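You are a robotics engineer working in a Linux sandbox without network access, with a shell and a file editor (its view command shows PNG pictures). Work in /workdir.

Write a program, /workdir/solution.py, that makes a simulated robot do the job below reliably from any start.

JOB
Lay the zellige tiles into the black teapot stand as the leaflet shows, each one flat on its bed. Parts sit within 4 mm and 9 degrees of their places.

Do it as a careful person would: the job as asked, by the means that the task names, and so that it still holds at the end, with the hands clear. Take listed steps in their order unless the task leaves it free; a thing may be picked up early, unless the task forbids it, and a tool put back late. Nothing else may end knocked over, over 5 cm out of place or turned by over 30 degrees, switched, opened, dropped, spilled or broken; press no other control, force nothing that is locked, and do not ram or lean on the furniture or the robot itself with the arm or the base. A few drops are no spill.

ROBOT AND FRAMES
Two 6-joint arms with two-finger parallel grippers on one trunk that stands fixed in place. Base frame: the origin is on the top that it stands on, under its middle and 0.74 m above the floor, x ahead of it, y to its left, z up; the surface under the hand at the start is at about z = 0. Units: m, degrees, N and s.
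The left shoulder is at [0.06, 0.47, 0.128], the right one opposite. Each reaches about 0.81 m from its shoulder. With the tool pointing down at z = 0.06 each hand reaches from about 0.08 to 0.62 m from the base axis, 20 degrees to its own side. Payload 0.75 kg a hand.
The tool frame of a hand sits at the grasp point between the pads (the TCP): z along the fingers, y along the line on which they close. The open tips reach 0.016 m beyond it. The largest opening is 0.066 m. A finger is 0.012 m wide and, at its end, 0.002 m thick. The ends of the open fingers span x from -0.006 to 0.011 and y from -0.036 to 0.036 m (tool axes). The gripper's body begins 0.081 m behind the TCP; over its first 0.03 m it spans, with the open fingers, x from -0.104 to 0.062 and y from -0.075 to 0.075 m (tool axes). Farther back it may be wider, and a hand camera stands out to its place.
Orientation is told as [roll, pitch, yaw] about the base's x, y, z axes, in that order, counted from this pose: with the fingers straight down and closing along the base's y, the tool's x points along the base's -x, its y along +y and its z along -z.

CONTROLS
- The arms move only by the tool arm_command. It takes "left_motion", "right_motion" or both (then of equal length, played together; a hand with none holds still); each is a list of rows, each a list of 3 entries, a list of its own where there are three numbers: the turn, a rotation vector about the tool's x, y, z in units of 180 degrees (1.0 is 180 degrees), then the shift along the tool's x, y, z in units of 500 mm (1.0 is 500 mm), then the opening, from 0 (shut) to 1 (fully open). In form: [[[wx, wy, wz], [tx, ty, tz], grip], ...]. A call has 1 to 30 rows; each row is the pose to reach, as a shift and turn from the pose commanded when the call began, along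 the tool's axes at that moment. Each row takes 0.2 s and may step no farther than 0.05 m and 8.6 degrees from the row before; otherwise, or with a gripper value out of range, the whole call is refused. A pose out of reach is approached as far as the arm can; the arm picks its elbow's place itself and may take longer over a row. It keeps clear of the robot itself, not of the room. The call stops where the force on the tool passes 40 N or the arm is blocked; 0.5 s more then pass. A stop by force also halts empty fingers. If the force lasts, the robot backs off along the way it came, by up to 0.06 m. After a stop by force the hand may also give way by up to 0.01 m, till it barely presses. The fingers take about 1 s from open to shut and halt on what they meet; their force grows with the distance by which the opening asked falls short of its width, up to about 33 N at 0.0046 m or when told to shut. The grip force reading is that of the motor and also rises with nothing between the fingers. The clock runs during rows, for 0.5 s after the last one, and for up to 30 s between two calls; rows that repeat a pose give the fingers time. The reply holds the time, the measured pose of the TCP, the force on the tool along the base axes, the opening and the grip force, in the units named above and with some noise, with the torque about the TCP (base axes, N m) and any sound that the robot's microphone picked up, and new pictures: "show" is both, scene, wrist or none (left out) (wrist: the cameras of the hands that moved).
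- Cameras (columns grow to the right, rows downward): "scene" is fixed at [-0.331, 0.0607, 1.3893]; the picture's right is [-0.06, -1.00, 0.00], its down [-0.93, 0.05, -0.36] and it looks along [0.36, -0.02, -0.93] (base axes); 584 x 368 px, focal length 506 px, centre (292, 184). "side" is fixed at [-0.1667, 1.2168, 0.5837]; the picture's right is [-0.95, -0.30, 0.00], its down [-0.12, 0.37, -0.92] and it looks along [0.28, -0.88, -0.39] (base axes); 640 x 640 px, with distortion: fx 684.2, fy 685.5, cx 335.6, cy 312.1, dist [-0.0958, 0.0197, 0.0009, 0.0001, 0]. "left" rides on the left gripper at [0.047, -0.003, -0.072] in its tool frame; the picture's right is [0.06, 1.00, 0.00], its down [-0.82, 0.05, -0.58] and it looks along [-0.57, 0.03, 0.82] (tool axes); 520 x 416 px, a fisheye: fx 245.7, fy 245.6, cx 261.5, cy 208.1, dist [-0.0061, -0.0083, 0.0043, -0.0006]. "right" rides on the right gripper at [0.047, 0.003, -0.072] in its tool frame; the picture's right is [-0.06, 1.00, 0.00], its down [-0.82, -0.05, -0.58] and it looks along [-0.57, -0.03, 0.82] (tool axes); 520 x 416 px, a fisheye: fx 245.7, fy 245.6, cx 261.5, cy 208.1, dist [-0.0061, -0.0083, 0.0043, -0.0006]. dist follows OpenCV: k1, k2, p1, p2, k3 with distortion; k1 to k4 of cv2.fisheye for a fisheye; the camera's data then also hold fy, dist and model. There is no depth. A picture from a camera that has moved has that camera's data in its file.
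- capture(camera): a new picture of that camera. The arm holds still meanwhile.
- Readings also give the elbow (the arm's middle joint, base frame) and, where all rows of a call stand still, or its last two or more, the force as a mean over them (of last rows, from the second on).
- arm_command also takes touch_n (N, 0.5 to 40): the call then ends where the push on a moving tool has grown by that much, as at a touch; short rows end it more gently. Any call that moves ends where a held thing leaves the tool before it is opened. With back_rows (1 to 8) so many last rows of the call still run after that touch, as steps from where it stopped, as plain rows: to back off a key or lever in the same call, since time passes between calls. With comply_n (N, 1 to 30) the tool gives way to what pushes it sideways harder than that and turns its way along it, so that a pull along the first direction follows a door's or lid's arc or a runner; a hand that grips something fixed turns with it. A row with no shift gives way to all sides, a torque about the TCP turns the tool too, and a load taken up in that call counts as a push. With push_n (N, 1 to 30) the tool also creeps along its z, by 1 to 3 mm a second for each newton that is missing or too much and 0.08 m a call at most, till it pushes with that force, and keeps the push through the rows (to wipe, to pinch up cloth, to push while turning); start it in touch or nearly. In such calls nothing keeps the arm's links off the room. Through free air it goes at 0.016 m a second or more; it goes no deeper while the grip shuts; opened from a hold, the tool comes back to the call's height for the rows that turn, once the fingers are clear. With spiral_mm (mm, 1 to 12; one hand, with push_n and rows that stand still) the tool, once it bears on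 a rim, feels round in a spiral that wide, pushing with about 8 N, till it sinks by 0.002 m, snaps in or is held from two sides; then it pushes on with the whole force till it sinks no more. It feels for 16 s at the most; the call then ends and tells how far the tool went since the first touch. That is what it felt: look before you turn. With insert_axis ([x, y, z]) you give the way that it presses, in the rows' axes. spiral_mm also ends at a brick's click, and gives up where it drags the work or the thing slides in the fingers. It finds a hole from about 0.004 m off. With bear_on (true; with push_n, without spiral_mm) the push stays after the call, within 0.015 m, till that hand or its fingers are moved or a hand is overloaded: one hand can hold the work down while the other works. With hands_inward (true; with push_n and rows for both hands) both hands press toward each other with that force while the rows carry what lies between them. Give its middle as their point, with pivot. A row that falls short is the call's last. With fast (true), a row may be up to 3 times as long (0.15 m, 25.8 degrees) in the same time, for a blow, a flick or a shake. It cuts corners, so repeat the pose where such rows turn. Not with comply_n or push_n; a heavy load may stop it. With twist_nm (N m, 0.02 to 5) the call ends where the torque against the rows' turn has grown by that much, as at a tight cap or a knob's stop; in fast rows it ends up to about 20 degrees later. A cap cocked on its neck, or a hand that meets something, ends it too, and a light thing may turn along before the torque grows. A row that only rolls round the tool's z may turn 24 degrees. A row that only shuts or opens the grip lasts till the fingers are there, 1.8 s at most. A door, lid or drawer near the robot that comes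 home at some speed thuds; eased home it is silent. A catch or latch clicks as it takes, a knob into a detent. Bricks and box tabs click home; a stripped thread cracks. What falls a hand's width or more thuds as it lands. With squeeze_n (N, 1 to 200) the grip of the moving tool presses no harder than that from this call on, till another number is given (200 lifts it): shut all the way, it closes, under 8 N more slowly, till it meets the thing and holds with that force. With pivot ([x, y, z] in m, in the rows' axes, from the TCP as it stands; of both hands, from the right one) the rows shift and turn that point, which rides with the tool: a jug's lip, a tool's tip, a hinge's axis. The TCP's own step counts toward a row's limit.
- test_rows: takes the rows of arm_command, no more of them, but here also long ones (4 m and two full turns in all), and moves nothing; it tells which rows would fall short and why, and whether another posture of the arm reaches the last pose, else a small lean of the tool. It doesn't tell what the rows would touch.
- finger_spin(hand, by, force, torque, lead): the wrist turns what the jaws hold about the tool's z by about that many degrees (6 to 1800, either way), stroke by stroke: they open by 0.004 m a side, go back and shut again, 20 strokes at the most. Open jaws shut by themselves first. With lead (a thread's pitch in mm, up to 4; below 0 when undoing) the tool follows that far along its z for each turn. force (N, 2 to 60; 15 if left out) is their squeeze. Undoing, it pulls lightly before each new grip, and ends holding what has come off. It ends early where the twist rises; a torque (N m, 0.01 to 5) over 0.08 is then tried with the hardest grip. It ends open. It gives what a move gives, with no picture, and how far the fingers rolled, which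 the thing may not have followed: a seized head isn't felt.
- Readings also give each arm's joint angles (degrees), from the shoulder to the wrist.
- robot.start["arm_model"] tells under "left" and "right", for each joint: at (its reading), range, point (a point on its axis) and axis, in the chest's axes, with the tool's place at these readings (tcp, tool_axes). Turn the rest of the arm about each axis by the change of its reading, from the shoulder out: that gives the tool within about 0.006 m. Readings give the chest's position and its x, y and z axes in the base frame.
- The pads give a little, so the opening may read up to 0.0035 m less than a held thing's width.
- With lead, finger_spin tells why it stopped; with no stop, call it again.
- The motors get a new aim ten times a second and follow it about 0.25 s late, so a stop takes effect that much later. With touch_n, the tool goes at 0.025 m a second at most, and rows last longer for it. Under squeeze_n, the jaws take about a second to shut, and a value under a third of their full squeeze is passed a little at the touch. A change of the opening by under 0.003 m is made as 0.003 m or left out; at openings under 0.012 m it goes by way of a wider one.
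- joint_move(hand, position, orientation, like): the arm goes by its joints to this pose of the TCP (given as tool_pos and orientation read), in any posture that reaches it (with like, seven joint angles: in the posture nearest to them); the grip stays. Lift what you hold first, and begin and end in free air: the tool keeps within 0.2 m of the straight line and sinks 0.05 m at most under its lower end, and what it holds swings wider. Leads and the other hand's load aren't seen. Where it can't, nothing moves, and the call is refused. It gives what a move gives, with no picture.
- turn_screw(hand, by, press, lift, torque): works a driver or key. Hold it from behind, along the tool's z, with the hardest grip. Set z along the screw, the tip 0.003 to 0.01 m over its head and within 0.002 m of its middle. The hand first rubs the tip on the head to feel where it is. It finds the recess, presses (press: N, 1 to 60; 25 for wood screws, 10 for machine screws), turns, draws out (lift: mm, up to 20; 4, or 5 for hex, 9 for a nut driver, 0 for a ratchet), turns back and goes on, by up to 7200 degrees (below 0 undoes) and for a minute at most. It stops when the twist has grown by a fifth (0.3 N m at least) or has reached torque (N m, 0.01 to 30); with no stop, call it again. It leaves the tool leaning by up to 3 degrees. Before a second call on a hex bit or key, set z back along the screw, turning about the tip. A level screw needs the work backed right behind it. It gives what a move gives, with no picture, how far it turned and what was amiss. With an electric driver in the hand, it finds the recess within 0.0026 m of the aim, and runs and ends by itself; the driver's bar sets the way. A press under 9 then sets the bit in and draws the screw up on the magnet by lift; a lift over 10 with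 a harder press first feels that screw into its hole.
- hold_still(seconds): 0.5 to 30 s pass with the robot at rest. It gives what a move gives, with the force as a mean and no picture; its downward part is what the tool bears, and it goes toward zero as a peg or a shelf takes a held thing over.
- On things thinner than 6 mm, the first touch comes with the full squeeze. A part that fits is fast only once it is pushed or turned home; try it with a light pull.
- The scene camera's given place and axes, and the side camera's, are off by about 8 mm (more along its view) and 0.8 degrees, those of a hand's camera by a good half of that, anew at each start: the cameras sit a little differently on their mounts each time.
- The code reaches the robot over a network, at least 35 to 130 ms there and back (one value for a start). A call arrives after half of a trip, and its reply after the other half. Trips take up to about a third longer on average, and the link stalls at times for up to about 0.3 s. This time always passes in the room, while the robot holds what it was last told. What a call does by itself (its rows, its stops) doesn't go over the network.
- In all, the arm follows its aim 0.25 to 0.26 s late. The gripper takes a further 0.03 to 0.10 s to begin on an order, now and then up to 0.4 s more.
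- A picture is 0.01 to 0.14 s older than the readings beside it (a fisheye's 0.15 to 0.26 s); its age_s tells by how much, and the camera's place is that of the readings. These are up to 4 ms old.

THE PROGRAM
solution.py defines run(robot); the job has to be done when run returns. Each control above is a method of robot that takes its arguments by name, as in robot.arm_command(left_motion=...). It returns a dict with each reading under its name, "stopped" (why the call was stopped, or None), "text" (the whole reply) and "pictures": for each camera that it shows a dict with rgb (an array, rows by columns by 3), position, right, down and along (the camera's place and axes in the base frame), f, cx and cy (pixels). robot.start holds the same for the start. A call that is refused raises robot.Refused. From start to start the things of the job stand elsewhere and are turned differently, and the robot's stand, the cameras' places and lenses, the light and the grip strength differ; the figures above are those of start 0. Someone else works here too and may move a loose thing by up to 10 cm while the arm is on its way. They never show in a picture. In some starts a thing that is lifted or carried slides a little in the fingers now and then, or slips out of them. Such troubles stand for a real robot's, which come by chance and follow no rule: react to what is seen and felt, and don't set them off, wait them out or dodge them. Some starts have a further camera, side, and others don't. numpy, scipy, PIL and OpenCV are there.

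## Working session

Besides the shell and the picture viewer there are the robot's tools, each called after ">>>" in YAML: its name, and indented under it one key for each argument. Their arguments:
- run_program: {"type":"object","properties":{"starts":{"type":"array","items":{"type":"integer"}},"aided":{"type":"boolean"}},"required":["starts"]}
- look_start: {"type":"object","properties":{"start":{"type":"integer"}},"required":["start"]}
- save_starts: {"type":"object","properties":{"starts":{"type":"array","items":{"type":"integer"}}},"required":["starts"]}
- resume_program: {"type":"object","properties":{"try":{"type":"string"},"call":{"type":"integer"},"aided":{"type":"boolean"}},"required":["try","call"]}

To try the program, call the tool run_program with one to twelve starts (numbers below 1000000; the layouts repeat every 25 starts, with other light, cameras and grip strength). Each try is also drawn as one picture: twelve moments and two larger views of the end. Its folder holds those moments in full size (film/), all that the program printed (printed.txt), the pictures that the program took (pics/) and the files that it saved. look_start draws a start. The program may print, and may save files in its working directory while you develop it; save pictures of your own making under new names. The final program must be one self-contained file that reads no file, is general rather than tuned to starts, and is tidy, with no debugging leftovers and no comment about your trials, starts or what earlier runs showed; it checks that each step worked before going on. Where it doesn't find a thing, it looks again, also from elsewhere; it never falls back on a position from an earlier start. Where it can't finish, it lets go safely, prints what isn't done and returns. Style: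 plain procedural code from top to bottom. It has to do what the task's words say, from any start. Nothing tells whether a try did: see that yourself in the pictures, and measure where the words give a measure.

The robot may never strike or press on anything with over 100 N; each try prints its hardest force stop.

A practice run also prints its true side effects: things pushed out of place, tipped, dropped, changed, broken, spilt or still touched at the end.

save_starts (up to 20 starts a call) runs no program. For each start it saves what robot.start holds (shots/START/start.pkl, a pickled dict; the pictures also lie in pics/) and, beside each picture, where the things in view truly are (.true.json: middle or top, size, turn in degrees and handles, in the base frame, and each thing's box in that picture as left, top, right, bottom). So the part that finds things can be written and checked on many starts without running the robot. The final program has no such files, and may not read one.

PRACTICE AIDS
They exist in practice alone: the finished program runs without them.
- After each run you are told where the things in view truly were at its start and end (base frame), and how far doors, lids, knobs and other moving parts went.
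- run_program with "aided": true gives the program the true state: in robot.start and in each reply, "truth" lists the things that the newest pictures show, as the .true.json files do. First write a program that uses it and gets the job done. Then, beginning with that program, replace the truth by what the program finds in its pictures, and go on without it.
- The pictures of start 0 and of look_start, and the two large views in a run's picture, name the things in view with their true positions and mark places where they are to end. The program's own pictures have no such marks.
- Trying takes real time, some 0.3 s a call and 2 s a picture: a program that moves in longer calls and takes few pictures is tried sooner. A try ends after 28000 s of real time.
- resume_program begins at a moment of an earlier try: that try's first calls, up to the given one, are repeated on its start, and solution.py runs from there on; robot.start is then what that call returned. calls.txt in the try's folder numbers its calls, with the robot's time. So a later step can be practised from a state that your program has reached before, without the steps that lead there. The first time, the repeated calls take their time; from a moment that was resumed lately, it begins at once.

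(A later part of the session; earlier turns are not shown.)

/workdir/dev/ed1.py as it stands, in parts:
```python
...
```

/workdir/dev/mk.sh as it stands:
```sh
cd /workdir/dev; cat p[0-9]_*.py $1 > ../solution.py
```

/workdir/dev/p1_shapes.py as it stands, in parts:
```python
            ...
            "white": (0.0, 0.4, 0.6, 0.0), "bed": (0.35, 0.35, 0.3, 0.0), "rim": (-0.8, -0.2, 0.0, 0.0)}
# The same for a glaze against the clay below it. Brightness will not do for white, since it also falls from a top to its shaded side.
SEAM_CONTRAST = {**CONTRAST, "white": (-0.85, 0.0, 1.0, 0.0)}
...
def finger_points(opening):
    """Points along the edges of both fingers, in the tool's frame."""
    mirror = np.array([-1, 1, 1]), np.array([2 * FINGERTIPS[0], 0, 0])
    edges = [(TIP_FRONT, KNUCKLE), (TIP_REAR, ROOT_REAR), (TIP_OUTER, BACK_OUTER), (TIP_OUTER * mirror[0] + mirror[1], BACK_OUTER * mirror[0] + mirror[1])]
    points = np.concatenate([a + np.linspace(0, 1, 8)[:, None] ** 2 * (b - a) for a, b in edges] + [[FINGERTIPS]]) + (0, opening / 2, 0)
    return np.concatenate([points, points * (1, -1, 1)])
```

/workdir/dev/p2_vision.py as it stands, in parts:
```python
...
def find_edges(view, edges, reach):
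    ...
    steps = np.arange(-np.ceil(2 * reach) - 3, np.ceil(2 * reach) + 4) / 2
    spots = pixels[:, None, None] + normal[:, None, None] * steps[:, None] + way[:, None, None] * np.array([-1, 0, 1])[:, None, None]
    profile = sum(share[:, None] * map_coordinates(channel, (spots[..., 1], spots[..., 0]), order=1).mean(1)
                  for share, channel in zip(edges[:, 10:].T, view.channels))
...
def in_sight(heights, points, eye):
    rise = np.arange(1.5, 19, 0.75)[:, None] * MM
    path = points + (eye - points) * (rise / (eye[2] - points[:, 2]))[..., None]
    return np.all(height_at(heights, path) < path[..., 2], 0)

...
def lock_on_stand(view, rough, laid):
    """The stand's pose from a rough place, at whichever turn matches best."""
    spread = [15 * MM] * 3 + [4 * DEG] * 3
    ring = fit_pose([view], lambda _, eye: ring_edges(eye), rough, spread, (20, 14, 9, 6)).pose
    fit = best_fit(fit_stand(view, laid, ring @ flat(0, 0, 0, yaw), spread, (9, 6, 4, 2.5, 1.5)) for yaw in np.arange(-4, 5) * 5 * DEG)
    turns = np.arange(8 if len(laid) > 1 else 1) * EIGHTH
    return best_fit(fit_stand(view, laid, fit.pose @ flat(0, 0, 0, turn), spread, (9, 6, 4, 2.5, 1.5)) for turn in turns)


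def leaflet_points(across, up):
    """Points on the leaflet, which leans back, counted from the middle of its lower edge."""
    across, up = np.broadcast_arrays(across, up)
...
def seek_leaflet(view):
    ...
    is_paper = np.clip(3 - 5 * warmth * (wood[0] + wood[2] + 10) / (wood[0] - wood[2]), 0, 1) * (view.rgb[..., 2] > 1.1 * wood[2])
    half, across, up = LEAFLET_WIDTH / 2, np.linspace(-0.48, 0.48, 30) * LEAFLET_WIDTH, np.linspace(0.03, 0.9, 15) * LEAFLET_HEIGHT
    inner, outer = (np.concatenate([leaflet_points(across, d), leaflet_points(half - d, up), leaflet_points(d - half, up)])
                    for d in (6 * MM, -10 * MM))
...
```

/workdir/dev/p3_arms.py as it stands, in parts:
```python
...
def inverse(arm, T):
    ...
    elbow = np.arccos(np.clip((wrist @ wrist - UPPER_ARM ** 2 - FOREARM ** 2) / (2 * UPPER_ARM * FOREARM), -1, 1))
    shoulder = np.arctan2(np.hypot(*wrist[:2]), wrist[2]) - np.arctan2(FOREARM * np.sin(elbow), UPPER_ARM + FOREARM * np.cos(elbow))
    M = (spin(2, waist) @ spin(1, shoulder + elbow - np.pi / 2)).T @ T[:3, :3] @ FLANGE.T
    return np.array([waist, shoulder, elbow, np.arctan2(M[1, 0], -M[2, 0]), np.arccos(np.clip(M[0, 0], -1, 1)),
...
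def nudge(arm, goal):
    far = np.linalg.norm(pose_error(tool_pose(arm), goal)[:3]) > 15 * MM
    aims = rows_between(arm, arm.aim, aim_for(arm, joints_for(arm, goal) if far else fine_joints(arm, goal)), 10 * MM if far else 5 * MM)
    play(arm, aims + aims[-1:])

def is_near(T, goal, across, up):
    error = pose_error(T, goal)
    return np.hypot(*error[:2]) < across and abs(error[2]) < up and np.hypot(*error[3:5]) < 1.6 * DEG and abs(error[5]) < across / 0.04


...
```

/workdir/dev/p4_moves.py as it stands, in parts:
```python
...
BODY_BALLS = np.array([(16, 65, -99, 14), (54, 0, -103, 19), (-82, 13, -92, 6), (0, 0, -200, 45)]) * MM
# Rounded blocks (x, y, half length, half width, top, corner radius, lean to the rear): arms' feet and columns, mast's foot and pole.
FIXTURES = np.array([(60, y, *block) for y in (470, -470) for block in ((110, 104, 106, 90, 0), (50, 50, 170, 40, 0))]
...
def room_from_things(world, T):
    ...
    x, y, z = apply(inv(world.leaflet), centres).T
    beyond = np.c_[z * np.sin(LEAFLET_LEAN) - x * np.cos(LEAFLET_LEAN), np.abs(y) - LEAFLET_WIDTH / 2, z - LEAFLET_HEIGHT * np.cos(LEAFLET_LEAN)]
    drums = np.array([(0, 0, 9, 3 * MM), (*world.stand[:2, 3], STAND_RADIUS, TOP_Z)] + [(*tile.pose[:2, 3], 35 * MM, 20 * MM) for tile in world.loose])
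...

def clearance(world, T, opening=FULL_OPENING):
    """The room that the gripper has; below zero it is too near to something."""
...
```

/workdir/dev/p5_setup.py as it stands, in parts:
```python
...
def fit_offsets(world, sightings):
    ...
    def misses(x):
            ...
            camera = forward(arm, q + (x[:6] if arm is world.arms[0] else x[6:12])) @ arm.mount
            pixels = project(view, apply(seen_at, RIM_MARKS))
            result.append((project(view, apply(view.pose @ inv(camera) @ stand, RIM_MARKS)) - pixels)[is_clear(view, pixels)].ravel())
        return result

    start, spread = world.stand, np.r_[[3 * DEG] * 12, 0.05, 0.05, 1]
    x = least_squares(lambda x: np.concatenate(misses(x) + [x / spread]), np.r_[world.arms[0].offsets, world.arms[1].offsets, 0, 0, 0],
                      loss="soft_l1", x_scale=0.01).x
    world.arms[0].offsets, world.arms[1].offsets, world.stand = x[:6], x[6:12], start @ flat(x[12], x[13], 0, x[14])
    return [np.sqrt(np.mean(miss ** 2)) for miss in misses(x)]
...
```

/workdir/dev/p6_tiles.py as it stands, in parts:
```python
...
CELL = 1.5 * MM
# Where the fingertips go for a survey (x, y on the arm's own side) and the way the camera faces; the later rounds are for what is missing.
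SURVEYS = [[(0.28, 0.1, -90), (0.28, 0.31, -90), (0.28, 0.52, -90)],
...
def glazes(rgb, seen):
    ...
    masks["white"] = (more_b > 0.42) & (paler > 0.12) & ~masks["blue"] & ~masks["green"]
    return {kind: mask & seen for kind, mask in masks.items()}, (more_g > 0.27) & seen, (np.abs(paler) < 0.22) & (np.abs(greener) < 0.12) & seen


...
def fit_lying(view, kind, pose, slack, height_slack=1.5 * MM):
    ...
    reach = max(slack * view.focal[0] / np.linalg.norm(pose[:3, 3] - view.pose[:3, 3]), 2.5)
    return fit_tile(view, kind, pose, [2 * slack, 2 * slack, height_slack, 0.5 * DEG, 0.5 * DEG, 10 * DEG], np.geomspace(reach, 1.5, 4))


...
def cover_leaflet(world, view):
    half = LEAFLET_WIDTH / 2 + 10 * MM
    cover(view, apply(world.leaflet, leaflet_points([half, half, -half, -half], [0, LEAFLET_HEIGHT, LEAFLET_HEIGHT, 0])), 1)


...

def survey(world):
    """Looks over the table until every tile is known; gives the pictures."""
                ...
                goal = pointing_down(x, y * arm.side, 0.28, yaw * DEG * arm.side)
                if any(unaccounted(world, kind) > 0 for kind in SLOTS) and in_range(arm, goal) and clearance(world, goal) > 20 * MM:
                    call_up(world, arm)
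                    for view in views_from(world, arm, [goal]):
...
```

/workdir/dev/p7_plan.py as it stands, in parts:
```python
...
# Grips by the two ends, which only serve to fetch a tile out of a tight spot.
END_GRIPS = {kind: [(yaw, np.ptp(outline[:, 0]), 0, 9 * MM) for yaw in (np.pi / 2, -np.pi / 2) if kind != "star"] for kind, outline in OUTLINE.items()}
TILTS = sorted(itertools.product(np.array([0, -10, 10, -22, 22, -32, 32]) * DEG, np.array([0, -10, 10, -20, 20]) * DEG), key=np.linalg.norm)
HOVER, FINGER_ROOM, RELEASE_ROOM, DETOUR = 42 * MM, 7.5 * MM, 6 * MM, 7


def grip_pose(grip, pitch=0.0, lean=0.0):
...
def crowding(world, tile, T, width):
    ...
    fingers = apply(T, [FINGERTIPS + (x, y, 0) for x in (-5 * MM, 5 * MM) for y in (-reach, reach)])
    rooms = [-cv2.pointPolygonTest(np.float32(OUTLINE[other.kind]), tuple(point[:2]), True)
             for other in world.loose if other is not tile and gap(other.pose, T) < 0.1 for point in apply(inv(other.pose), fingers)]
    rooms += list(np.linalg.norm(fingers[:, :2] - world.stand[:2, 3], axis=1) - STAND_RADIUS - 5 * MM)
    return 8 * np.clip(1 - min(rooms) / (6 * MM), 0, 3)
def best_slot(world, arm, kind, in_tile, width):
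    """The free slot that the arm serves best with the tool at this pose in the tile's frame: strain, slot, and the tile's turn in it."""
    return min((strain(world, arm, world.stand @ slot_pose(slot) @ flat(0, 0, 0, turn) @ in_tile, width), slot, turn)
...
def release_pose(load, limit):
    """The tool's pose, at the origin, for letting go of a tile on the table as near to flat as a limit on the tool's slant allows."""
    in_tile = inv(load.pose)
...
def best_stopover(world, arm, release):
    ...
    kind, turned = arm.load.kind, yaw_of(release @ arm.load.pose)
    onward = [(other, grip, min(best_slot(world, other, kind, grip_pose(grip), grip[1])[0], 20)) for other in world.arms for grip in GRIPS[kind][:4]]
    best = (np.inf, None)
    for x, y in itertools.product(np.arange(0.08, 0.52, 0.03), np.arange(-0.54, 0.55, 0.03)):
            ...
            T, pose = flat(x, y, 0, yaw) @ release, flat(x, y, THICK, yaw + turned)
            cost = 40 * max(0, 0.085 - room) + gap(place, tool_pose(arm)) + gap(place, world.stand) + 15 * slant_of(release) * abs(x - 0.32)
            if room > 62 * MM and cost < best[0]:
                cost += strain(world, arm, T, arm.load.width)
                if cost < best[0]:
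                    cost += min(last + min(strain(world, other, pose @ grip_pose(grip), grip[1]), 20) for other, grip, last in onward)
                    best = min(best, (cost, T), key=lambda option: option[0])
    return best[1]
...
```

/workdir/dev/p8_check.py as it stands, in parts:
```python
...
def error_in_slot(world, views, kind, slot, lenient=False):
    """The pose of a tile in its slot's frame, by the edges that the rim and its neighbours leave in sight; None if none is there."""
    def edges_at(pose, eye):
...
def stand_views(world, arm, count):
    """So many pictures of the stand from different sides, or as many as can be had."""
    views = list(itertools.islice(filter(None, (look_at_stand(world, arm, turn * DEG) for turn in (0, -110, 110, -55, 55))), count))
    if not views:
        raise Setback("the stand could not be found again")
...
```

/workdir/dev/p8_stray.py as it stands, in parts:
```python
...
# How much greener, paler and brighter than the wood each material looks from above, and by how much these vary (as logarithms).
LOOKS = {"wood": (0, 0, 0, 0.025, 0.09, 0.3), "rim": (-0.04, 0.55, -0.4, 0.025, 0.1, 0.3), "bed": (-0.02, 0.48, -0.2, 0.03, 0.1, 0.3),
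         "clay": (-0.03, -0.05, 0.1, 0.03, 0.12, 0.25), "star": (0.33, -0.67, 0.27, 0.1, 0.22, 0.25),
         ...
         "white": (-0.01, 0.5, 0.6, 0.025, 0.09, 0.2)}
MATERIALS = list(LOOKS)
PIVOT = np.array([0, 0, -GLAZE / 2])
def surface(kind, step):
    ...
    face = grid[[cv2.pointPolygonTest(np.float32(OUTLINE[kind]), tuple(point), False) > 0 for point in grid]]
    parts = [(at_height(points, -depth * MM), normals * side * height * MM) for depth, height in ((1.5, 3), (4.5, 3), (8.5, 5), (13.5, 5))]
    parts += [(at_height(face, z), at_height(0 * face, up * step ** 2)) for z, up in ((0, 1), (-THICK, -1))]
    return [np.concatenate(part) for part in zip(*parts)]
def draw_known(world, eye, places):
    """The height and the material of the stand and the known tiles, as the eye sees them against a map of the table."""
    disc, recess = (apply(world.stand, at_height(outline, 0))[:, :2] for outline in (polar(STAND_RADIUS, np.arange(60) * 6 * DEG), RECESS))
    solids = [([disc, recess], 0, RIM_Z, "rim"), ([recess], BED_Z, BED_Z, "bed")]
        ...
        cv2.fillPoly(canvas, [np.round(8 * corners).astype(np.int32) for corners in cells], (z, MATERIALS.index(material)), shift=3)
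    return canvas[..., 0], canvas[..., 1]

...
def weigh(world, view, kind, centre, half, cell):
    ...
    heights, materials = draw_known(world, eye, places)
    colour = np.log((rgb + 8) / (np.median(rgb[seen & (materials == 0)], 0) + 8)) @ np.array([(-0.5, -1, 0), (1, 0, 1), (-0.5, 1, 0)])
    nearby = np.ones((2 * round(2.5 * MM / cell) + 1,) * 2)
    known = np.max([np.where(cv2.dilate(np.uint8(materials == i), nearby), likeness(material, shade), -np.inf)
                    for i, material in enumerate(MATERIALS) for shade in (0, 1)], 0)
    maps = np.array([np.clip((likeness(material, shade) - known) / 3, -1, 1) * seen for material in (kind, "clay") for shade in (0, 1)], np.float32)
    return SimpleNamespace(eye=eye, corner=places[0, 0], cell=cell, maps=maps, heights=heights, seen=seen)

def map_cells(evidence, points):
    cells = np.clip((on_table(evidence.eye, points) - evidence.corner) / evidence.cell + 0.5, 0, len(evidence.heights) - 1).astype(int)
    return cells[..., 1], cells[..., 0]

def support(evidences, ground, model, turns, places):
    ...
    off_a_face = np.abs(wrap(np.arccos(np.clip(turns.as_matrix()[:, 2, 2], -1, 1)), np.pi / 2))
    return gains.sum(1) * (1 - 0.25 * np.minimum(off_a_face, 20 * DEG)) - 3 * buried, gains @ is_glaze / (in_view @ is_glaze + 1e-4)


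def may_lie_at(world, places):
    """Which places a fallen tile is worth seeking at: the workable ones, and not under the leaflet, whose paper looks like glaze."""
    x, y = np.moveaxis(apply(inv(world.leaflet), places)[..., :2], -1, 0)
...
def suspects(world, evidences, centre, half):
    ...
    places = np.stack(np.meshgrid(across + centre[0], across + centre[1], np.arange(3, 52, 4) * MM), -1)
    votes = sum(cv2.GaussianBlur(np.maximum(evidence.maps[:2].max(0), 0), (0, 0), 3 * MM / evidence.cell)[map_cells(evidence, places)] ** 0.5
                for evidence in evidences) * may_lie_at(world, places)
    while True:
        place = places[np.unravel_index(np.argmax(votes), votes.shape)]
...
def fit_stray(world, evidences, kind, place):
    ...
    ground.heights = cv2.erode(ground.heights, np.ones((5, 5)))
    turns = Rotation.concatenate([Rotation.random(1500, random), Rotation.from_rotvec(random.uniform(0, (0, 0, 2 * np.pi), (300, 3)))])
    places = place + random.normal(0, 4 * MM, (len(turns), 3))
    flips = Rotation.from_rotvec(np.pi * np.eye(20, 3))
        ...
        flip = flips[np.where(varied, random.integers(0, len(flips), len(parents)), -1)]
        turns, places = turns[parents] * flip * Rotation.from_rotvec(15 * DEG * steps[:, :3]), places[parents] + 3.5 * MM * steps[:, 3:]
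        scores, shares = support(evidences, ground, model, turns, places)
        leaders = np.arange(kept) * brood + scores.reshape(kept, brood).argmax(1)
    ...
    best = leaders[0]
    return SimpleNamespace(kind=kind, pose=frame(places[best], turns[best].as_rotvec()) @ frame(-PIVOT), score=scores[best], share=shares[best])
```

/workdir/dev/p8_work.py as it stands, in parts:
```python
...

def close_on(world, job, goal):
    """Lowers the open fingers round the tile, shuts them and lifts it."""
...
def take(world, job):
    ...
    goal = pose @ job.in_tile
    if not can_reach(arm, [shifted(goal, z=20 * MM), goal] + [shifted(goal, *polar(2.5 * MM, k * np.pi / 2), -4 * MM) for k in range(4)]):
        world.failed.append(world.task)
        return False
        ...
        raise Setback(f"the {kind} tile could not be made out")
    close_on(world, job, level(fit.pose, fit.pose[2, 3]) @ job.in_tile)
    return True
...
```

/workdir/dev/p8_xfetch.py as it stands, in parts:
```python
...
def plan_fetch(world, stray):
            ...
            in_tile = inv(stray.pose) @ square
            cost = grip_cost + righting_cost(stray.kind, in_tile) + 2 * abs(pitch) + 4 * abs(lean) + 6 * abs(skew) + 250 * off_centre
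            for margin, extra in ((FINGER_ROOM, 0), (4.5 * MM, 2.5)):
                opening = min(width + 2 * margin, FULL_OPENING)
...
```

```bash
cd /workdir/dev; cat > e.py <<'EOF'
from ed1 import *
f='p1_shapes.py'
sub(f,'# The same for a glaze against the clay below it. Brightness will not do for white, since it also falls from a top to its shaded side.',
 '# The same for a glaze against the clay below it. Brightness will not do for white, as it also falls toward a shaded side.')
cut(f,'    mirror = np.array([-1, 1, 1])','    return np.concatenate([points, points * (1, -1, 1)])','''    outer = np.array([TIP_OUTER, BACK_OUTER])
    edges = [(TIP_FRONT, KNUCKLE), (TIP_REAR, ROOT_REAR), outer, outer * (-1, 1, 1) + (2 * FINGERTIPS[0], 0, 0)]
    shares = np.linspace(0, 1, 8)[:, None] ** 2
    points = np.concatenate([a + shares * (b - a) for a, b in edges] + [[FINGERTIPS]]) + (0, opening / 2, 0)
''')
f='p2_vision.py'
sub(f,'''    spots = pixels[:, None, None] + normal[:, None, None] * steps[:, None] + way[:, None, None] * np.array([-1, 0, 1])[:, None, None]
''','''    spots = pixels[:, None, None] + normal[:, None, None] * steps[:, None] + way[:, None, None] * np.arange(-1, 2)[:, None, None]
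''')
sub(f,'''    rise = np.arange(1.5, 19, 0.75)[:, None] * MM
    path = points + (eye - points) * (rise / (eye[2] - points[:, 2]))[..., None]
''','''    climb = np.arange(1.5, 19, 0.75)[:, None] * MM
    path = points + (eye - points) * (climb / (eye[2] - points[:, 2]))[..., None]
''')
cut(f,'    spread = [15 * MM] * 3 + [4 * DEG] * 3','def leaflet_points','''    spread = [15 * MM] * 3 + [4 * DEG] * 3
    pose = fit_pose([view], lambda _, eye: ring_edges(eye), rough, spread, (20, 14, 9, 6)).pose
    for turns in (np.arange(-4, 5) * 5 * DEG, np.arange(8 if len(laid) > 1 else 1) * EIGHTH):
        fit = best_fit(fit_stand(view, laid, pose @ flat(0, 0, 0, turn), spread, (9, 6, 4, 2.5, 1.5)) for turn in turns)
        pose = fit.pose
    return fit


''')
sub(f,'''    half, across, up = LEAFLET_WIDTH / 2, np.linspace(-0.48, 0.48, 30) * LEAFLET_WIDTH, np.linspace(0.03, 0.9, 15) * LEAFLET_HEIGHT
''','''    half = LEAFLET_WIDTH / 2
    across, up = np.linspace(-0.96, 0.96, 30) * half, np.linspace(0.03, 0.9, 15) * LEAFLET_HEIGHT
''')
f='p3_arms.py'
sub(f,'''    shoulder = np.arctan2(np.hypot(*wrist[:2]), wrist[2]) - np.arctan2(FOREARM * np.sin(elbow), UPPER_ARM + FOREARM * np.cos(elbow))
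''','''    bend = np.arctan2(FOREARM * np.sin(elbow), UPPER_ARM + FOREARM * np.cos(elbow))
    shoulder = np.arctan2(np.hypot(*wrist[:2]), wrist[2]) - bend
''')
sub(f,'''    aims = rows_between(arm, arm.aim, aim_for(arm, joints_for(arm, goal) if far else fine_joints(arm, goal)), 10 * MM if far else 5 * MM)
''','''    q, step = (joints_for(arm, goal), 10 * MM) if far else (fine_joints(arm, goal), 5 * MM)
    aims = rows_between(arm, arm.aim, aim_for(arm, q), step)
''')
sub(f,'''    return np.hypot(*error[:2]) < across and abs(error[2]) < up and np.hypot(*error[3:5]) < 1.6 * DEG and abs(error[5]) < across / 0.04
''','''    sizes = np.hypot(*error[:2]), abs(error[2]), np.hypot(*error[3:5]), abs(error[5])
    return np.all(np.less(sizes, (across, up, 1.6 * DEG, across / 0.04)))
''')
f='p4_moves.py'
sub(f,'# Rounded blocks (x, y, half length, half width, top, corner radius, lean to the rear): arms\' feet and columns, mast\'s foot and pole.',
 '# The arms\' feet and columns and the mast\'s foot and pole, as rounded blocks:\n# x, y, half length, half width, top, corner radius, lean to the rear.')
cut(f,'    beyond = np.c_[z * np.sin(LEAFLET_LEAN)','def clearance','''    sin, cos = np.sin(LEAFLET_LEAN), np.cos(LEAFLET_LEAN)
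    beyond = np.c_[z * sin - x * cos, np.abs(y) - LEAFLET_WIDTH / 2, z - LEAFLET_HEIGHT * cos]
    # The table, the stand and the loose tiles count as drums: x, y, radius, top.
    drums = np.array([(0, 0, 9, 3 * MM), (*world.stand[:2, 3], STAND_RADIUS, TOP_Z)]
                     + [(*tile.pose[:2, 3], 35 * MM, 20 * MM) for tile in world.loose])
    beside, above = np.linalg.norm(centres[:4, None, :2] - drums[:, :2], axis=-1) - drums[:, 2], centres[:4, 2:] - drums[:, 3]
    body = np.hypot(np.maximum(beside, 0), np.maximum(above, 0)).min(1) - radii[:4]
    return min(np.min(np.linalg.norm(np.maximum(beyond, 0), axis=1) - radii), 2 * body.min())


''')
f='p5_setup.py'
sub(f,'''            pixels = project(view, apply(seen_at, RIM_MARKS))
            result.append((project(view, apply(view.pose @ inv(camera) @ stand, RIM_MARKS)) - pixels)[is_clear(view, pixels)].ravel())
''','''            seen, expected = (project(view, apply(pose, RIM_MARKS)) for pose in (seen_at, view.pose @ inv(camera) @ stand))
            result.append((expected - seen)[is_clear(view, seen)].ravel())
''')
sub(f,'''    x = least_squares(lambda x: np.concatenate(misses(x) + [x / spread]), np.r_[world.arms[0].offsets, world.arms[1].offsets, 0, 0, 0],
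                      loss="soft_l1", x_scale=0.01).x
''','''    guess = np.r_[world.arms[0].offsets, world.arms[1].offsets, 0, 0, 0]
    x = least_squares(lambda x: np.concatenate(misses(x) + [x / spread]), guess, loss="soft_l1", x_scale=0.01).x
''')
f='p6_tiles.py'
sub(f,'# Where the fingertips go for a survey (x, y on the arm\'s own side) and the way the camera faces; the later rounds are for what is missing.',
 '# Where the fingertips go for a survey (x, y on the arm\'s own side) and how the hand turns; the second round is for what is missing.'.replace('; the second round is for what is missing.',', in two rounds.'))
sub(f,'''    return {kind: mask & seen for kind, mask in masks.items()}, (more_g > 0.27) & seen, (np.abs(paler) < 0.22) & (np.abs(greener) < 0.12) & seen
''','''    bright, bare = more_g > 0.27, (np.abs(paler) < 0.22) & (np.abs(greener) < 0.12)
    return {kind: mask & seen for kind, mask in masks.items()}, bright & seen, bare & seen
''')
sub(f,'''    return fit_tile(view, kind, pose, [2 * slack, 2 * slack, height_slack, 0.5 * DEG, 0.5 * DEG, 10 * DEG], np.geomspace(reach, 1.5, 4))
''','''    spread = [2 * slack, 2 * slack, height_slack, 0.5 * DEG, 0.5 * DEG, 10 * DEG]
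    return fit_tile(view, kind, pose, spread, np.geomspace(reach, 1.5, 4))
''')
sub(f,'''                if any(unaccounted(world, kind) > 0 for kind in SLOTS) and in_range(arm, goal) and clearance(world, goal) > 20 * MM:
''','''                if missing_kinds(world) and in_range(arm, goal) and clearance(world, goal) > 20 * MM:
''')
sub(f,'''def survey(world):''','''def missing_kinds(world):
    return [kind for kind in SLOTS if unaccounted(world, kind) > 0]


def survey(world):''')
sub('p9_run.py','missing = [kind for kind in SLOTS if unaccounted(world, kind) > 0 and kind not in world.elusive]','missing = [kind for kind in missing_kinds(world) if kind not in world.elusive]')
f='p7_plan.py'
cut(f,'END_GRIPS = {','HOVER, FINGER_ROOM','''END_GRIPS = {kind: [(yaw, np.ptp(outline[:, 0]), 0, 9 * MM) for yaw in (np.pi / 2, -np.pi / 2) if kind != "star"]
             for kind, outline in OUTLINE.items()}
# Pitch and lean of the hand, for tiles that it cannot take from straight above.
TILTS = sorted(itertools.product(np.radians([0, -10, 10, -22, 22, -32, 32]), np.radians([0, -10, 10, -20, 20])), key=np.linalg.norm)
''')
sub(f,'HOVER, FINGER_ROOM, RELEASE_ROOM, DETOUR = 42 * MM, 7.5 * MM, 6 * MM, 7\n','''HOVER, FINGER_ROOM, RELEASE_ROOM = 42 * MM, 7.5 * MM, 6 * MM
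# The cost, counted like strain, of setting a tile down on the way to take it anew.
DETOUR = 7
''')
sub(f,'''    rooms = [-cv2.pointPolygonTest(np.float32(OUTLINE[other.kind]), tuple(point[:2]), True)
             for other in world.loose if other is not tile and gap(other.pose, T) < 0.1 for point in apply(inv(other.pose), fingers)]
''','''    others = [other for other in world.loose if other is not tile and gap(other.pose, T) < 0.1]
    rooms = [-cv2.pointPolygonTest(np.float32(OUTLINE[other.kind]), tuple(point[:2]), True)
             for other in others for point in apply(inv(other.pose), fingers)]
''')
sub(f,'''"""The free slot that the arm serves best with the tool at this pose in the tile's frame: strain, slot, and the tile's turn in it."""''',
 '''"""The free slot that the arm serves best with the tool at this pose in the tile's frame: strain, slot, turn of the tile."""''')
sub(f,'''"""The tool's pose, at the origin, for letting go of a tile on the table as near to flat as a limit on the tool's slant allows."""''',
 '''"""The tool's pose for letting go of a tile at the origin, as near to flat as a limit on the tool's slant allows."""''')
sub(f,'''    onward = [(other, grip, min(best_slot(world, other, kind, grip_pose(grip), grip[1])[0], 20)) for other in world.arms for grip in GRIPS[kind][:4]]
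''','''    onward = [(other, grip_pose(grip), grip[1], min(best_slot(world, other, kind, grip_pose(grip), grip[1])[0], 20))
              for other in world.arms for grip in GRIPS[kind][:4]]
''')
sub(f,'''            cost = 40 * max(0, 0.085 - room) + gap(place, tool_pose(arm)) + gap(place, world.stand) + 15 * slant_of(release) * abs(x - 0.32)
''','''            cost = gap(place, tool_pose(arm)) + gap(place, world.stand)
            cost += 40 * max(0, 0.085 - room) + 15 * slant_of(release) * abs(x - 0.32)
''')
sub(f,'''                    cost += min(last + min(strain(world, other, pose @ grip_pose(grip), grip[1]), 20) for other, grip, last in onward)
''','''                    cost += min(last + min(strain(world, other, pose @ grip, width), 20) for other, grip, width, last in onward)
''')
f='p8_check.py'
sub(f,'''"""The pose of a tile in its slot's frame, by the edges that the rim and its neighbours leave in sight; None if none is there."""''',
 '''"""A tile's pose in its slot's frame, by the edges that the rim and its neighbours leave in sight; None if none is there."""''')
sub(f,'''    views = list(itertools.islice(filter(None, (look_at_stand(world, arm, turn * DEG) for turn in (0, -110, 110, -55, 55))), count))
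''','''    looks = (look_at_stand(world, arm, turn * DEG) for turn in (0, -110, 110, -55, 55))
    views = list(itertools.islice(filter(None, looks), count))
''')
f='p8_stray.py'
cut(f,'LOOKS = {','MATERIALS =','''LOOKS = {"wood": (0, 0, 0, 0.025, 0.09, 0.3), "clay": (-0.03, -0.05, 0.1, 0.03, 0.12, 0.25),
         "rim": (-0.04, 0.55, -0.4, 0.025, 0.1, 0.3), "bed": (-0.02, 0.48, -0.2, 0.03, 0.1, 0.3),
         "star": (0.33, -0.67, 0.27, 0.1, 0.22, 0.25), "blue": (-0.13, 1.28, -0.28, 0.045, 0.27, 0.25),
         "green": (0.41, 0.86, 0.05, 0.11, 0.18, 0.27), "white": (-0.01, 0.5, 0.6, 0.025, 0.09, 0.2)}
''')
sub(f,'''    parts = [(at_height(points, -depth * MM), normals * side * height * MM) for depth, height in ((1.5, 3), (4.5, 3), (8.5, 5), (13.5, 5))]
''','''    bands = np.array([(1.5, 3), (4.5, 3), (8.5, 5), (13.5, 5)]) * MM
    parts = [(at_height(points, -depth), normals * side * height) for depth, height in bands]
''')
cut(f,'    disc, recess = (apply','    return canvas[..., 0]','''    disc = polar(STAND_RADIUS, np.arange(60) * 6 * DEG)
    disc, recess = (apply(world.stand, at_height(outline, 0))[:, :2] for outline in (disc, RECESS))
    solids = [([disc, recess], 0, RIM_Z, "rim"), ([recess], BED_Z, BED_Z, "bed")]
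    laid = [(kind, world.stand @ pose) for kind, pose in world.laid.values()]
    for kind, pose in laid + [(tile.kind, tile.pose) for tile in world.loose]:
        outline, top = outline_at(kind, pose), pose[2, 3]
        solids += [([outline], top - THICK, top - GLAZE, "clay"), ([outline], top - GLAZE, top, kind)]
    layers = [(z, outlines, MATERIALS.index(material))
              for outlines, low, high, material in solids for z in np.linspace(low, high, 1 + round((high - low) / MM))]
    canvas, cell = np.zeros(places.shape, np.float32), places[0, 1, 0] - places[0, 0, 0]
    for z, outlines, material in sorted(layers, key=lambda layer: layer[0]):
        cells = [(on_table(eye, at_height(outline, z)) - places[0, 0]) / cell for outline in outlines]
        cv2.fillPoly(canvas, [np.round(8 * corners).astype(np.int32) for corners in cells], (z, material), shift=3)
''')
sub(f,'''    colour = np.log((rgb + 8) / (np.median(rgb[seen & (materials == 0)], 0) + 8)) @ np.array([(-0.5, -1, 0), (1, 0, 1), (-0.5, 1, 0)])
''','''    wood = np.median(rgb[seen & (materials == 0)], 0)
    colour = np.log((rgb + 8) / (wood + 8)) @ np.array([(-0.5, -1, 0), (1, 0, 1), (-0.5, 1, 0)])
''')
sub(f,'''    maps = np.array([np.clip((likeness(material, shade) - known) / 3, -1, 1) * seen for material in (kind, "clay") for shade in (0, 1)], np.float32)
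''','''    gains = np.array([likeness(material, shade) - known for material in (kind, "clay") for shade in (0, 1)])
    maps = np.float32(np.clip(gains / 3, -1, 1) * seen)
''')
sub(f,'''    cells = np.clip((on_table(evidence.eye, points) - evidence.corner) / evidence.cell + 0.5, 0, len(evidence.heights) - 1).astype(int)
''','''    cells = (on_table(evidence.eye, points) - evidence.corner) / evidence.cell
    cells = np.clip(cells + 0.5, 0, len(evidence.heights) - 1).astype(int)
''')
sub(f,'''    return gains.sum(1) * (1 - 0.25 * np.minimum(off_a_face, 20 * DEG)) - 3 * buried, gains @ is_glaze / (in_view @ is_glaze + 1e-4)
''','''    scores = gains.sum(1) * (1 - 0.25 * np.minimum(off_a_face, 20 * DEG)) - 3 * buried
    return scores, gains @ is_glaze / (in_view @ is_glaze + 1e-4)
''')
sub(f,'''"""Which places a fallen tile is worth seeking at: the workable ones, and not under the leaflet, whose paper looks like glaze."""''',
 '''"""Where a fallen tile is worth seeking: at workable places, and not under the leaflet, whose paper looks like glaze."""''')
sub(f,'''    votes = sum(cv2.GaussianBlur(np.maximum(evidence.maps[:2].max(0), 0), (0, 0), 3 * MM / evidence.cell)[map_cells(evidence, places)] ** 0.5
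                for evidence in evidences) * may_lie_at(world, places)
''','''    votes = np.zeros(places.shape[:-1])
    for evidence in evidences:
        glaze = cv2.GaussianBlur(np.maximum(evidence.maps[:2].max(0), 0), (0, 0), 3 * MM / evidence.cell)
        votes += glaze[map_cells(evidence, places)] ** 0.5
    votes *= may_lie_at(world, places)
''')
sub(f,'''    turns = Rotation.concatenate([Rotation.random(1500, random), Rotation.from_rotvec(random.uniform(0, (0, 0, 2 * np.pi), (300, 3)))])
''','''    any_way = Rotation.random(1500, random)
    turns = Rotation.concatenate([any_way, Rotation.from_rotvec(random.uniform(0, (0, 0, 2 * np.pi), (300, 3)))])
''')
sub(f,'''        turns, places = turns[parents] * flip * Rotation.from_rotvec(15 * DEG * steps[:, :3]), places[parents] + 3.5 * MM * steps[:, 3:]
''','''        turns = turns[parents] * flip * Rotation.from_rotvec(15 * DEG * steps[:, :3])
        places = places[parents] + 3.5 * MM * steps[:, 3:]
''')
sub(f,'''    return SimpleNamespace(kind=kind, pose=frame(places[best], turns[best].as_rotvec()) @ frame(-PIVOT), score=scores[best], share=shares[best])
''','''    pose = frame(places[best], turns[best].as_rotvec()) @ frame(-PIVOT)
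    return SimpleNamespace(kind=kind, pose=pose, score=scores[best], share=shares[best])
''')
f='p8_work.py'
sub(f,'def close_on(world, job, goal):','def close_on(job, goal):')
sub(f,'close_on(world, job, level','close_on(job, level')
sub(f,'''    if not can_reach(arm, [shifted(goal, z=20 * MM), goal] + [shifted(goal, *polar(2.5 * MM, k * np.pi / 2), -4 * MM) for k in range(4)]):
''','''    leeway = [shifted(goal, *polar(2.5 * MM, k * np.pi / 2), -4 * MM) for k in range(4)]
    if not can_reach(arm, [shifted(goal, z=20 * MM), goal, *leeway]):
''')
f='p8_xfetch.py'
sub(f,'''            cost = grip_cost + righting_cost(stray.kind, in_tile) + 2 * abs(pitch) + 4 * abs(lean) + 6 * abs(skew) + 250 * off_centre
''','''            cost = grip_cost + 250 * off_centre + righting_cost(stray.kind, in_tile)
            cost += 2 * abs(pitch) + 4 * abs(lean) + 6 * abs(skew)
''')
sub(f,'''                    options.append(SimpleNamespace(cost=cost + extra + 16 * max(0, 1 - room / (5 * MM)), goal=goal, in_tile=in_tile,
                                                   width=width, opening=opening))
''','''                    total = cost + extra + 16 * max(0, 1 - room / (5 * MM))
                    options.append(SimpleNamespace(cost=total, goal=goal, in_tile=in_tile, width=width, opening=opening))
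''')
f='p9_run.py'
cut(f,'    # laid: kind and pose by slot','    record, deadline','''    world = SimpleNamespace(
        robot=robot,
        arms=[make_arm(robot, name) for name in SHOULDERS],
        laid={},          # kind and pose of the seated tiles, by slot
        loose=[],         # the tiles known to lie flat on the table
        task=None,        # the arm at work and the pose that it is after
        failed=[],        # the tasks that went wrong
        handled_at={},    # where each kind was last handled
        elusive=set(),    # the kinds that were sought in vain
        ready=False,      # the stand and the arms' errors are known
        troubled=False,   # the hands have to recover from a setback
        doubtful=False)   # the mosaic has to be inspected
''')
import glob
for f in sorted(glob.glob('p[0-9]_*.py')):
    s=open(f).read().strip('\n')+'\n'
    open(f,'w').write(s if f.startswith('p0') else '\n\n'+s)
EOF
python e.py; sh mk.sh; python lint.py 130; grep -n "close_on" inject.py hook.py shift.py
```

```text
LONG 1007 132 TILTS = sorted(itertools.product(np.radians([0, -10, 10, -22, 22, -32,
UNUSED run
1772 lines
```

```bash
cd /workdir/dev; cat > e.py <<'EOF'
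from ed1 import *
sub('p7_plan.py','TILTS = sorted(itertools.product(np.radians([0, -10, 10, -22, 22, -32, 32]), np.radians([0, -10, 10, -20, 20])), key=np.linalg.norm)',
'''PITCHES, LEANS = np.array([0, -10, 10, -22, 22, -32, 32]) * DEG, np.array([0, -10, 10, -20, 20]) * DEG
TILTS = sorted(itertools.product(PITCHES, LEANS), key=np.linalg.norm)''')
EOF
python e.py; sh mk.sh; python lint.py 130; sh mk.sh hook.py
```

```text
UNUSED run
1773 lines
```

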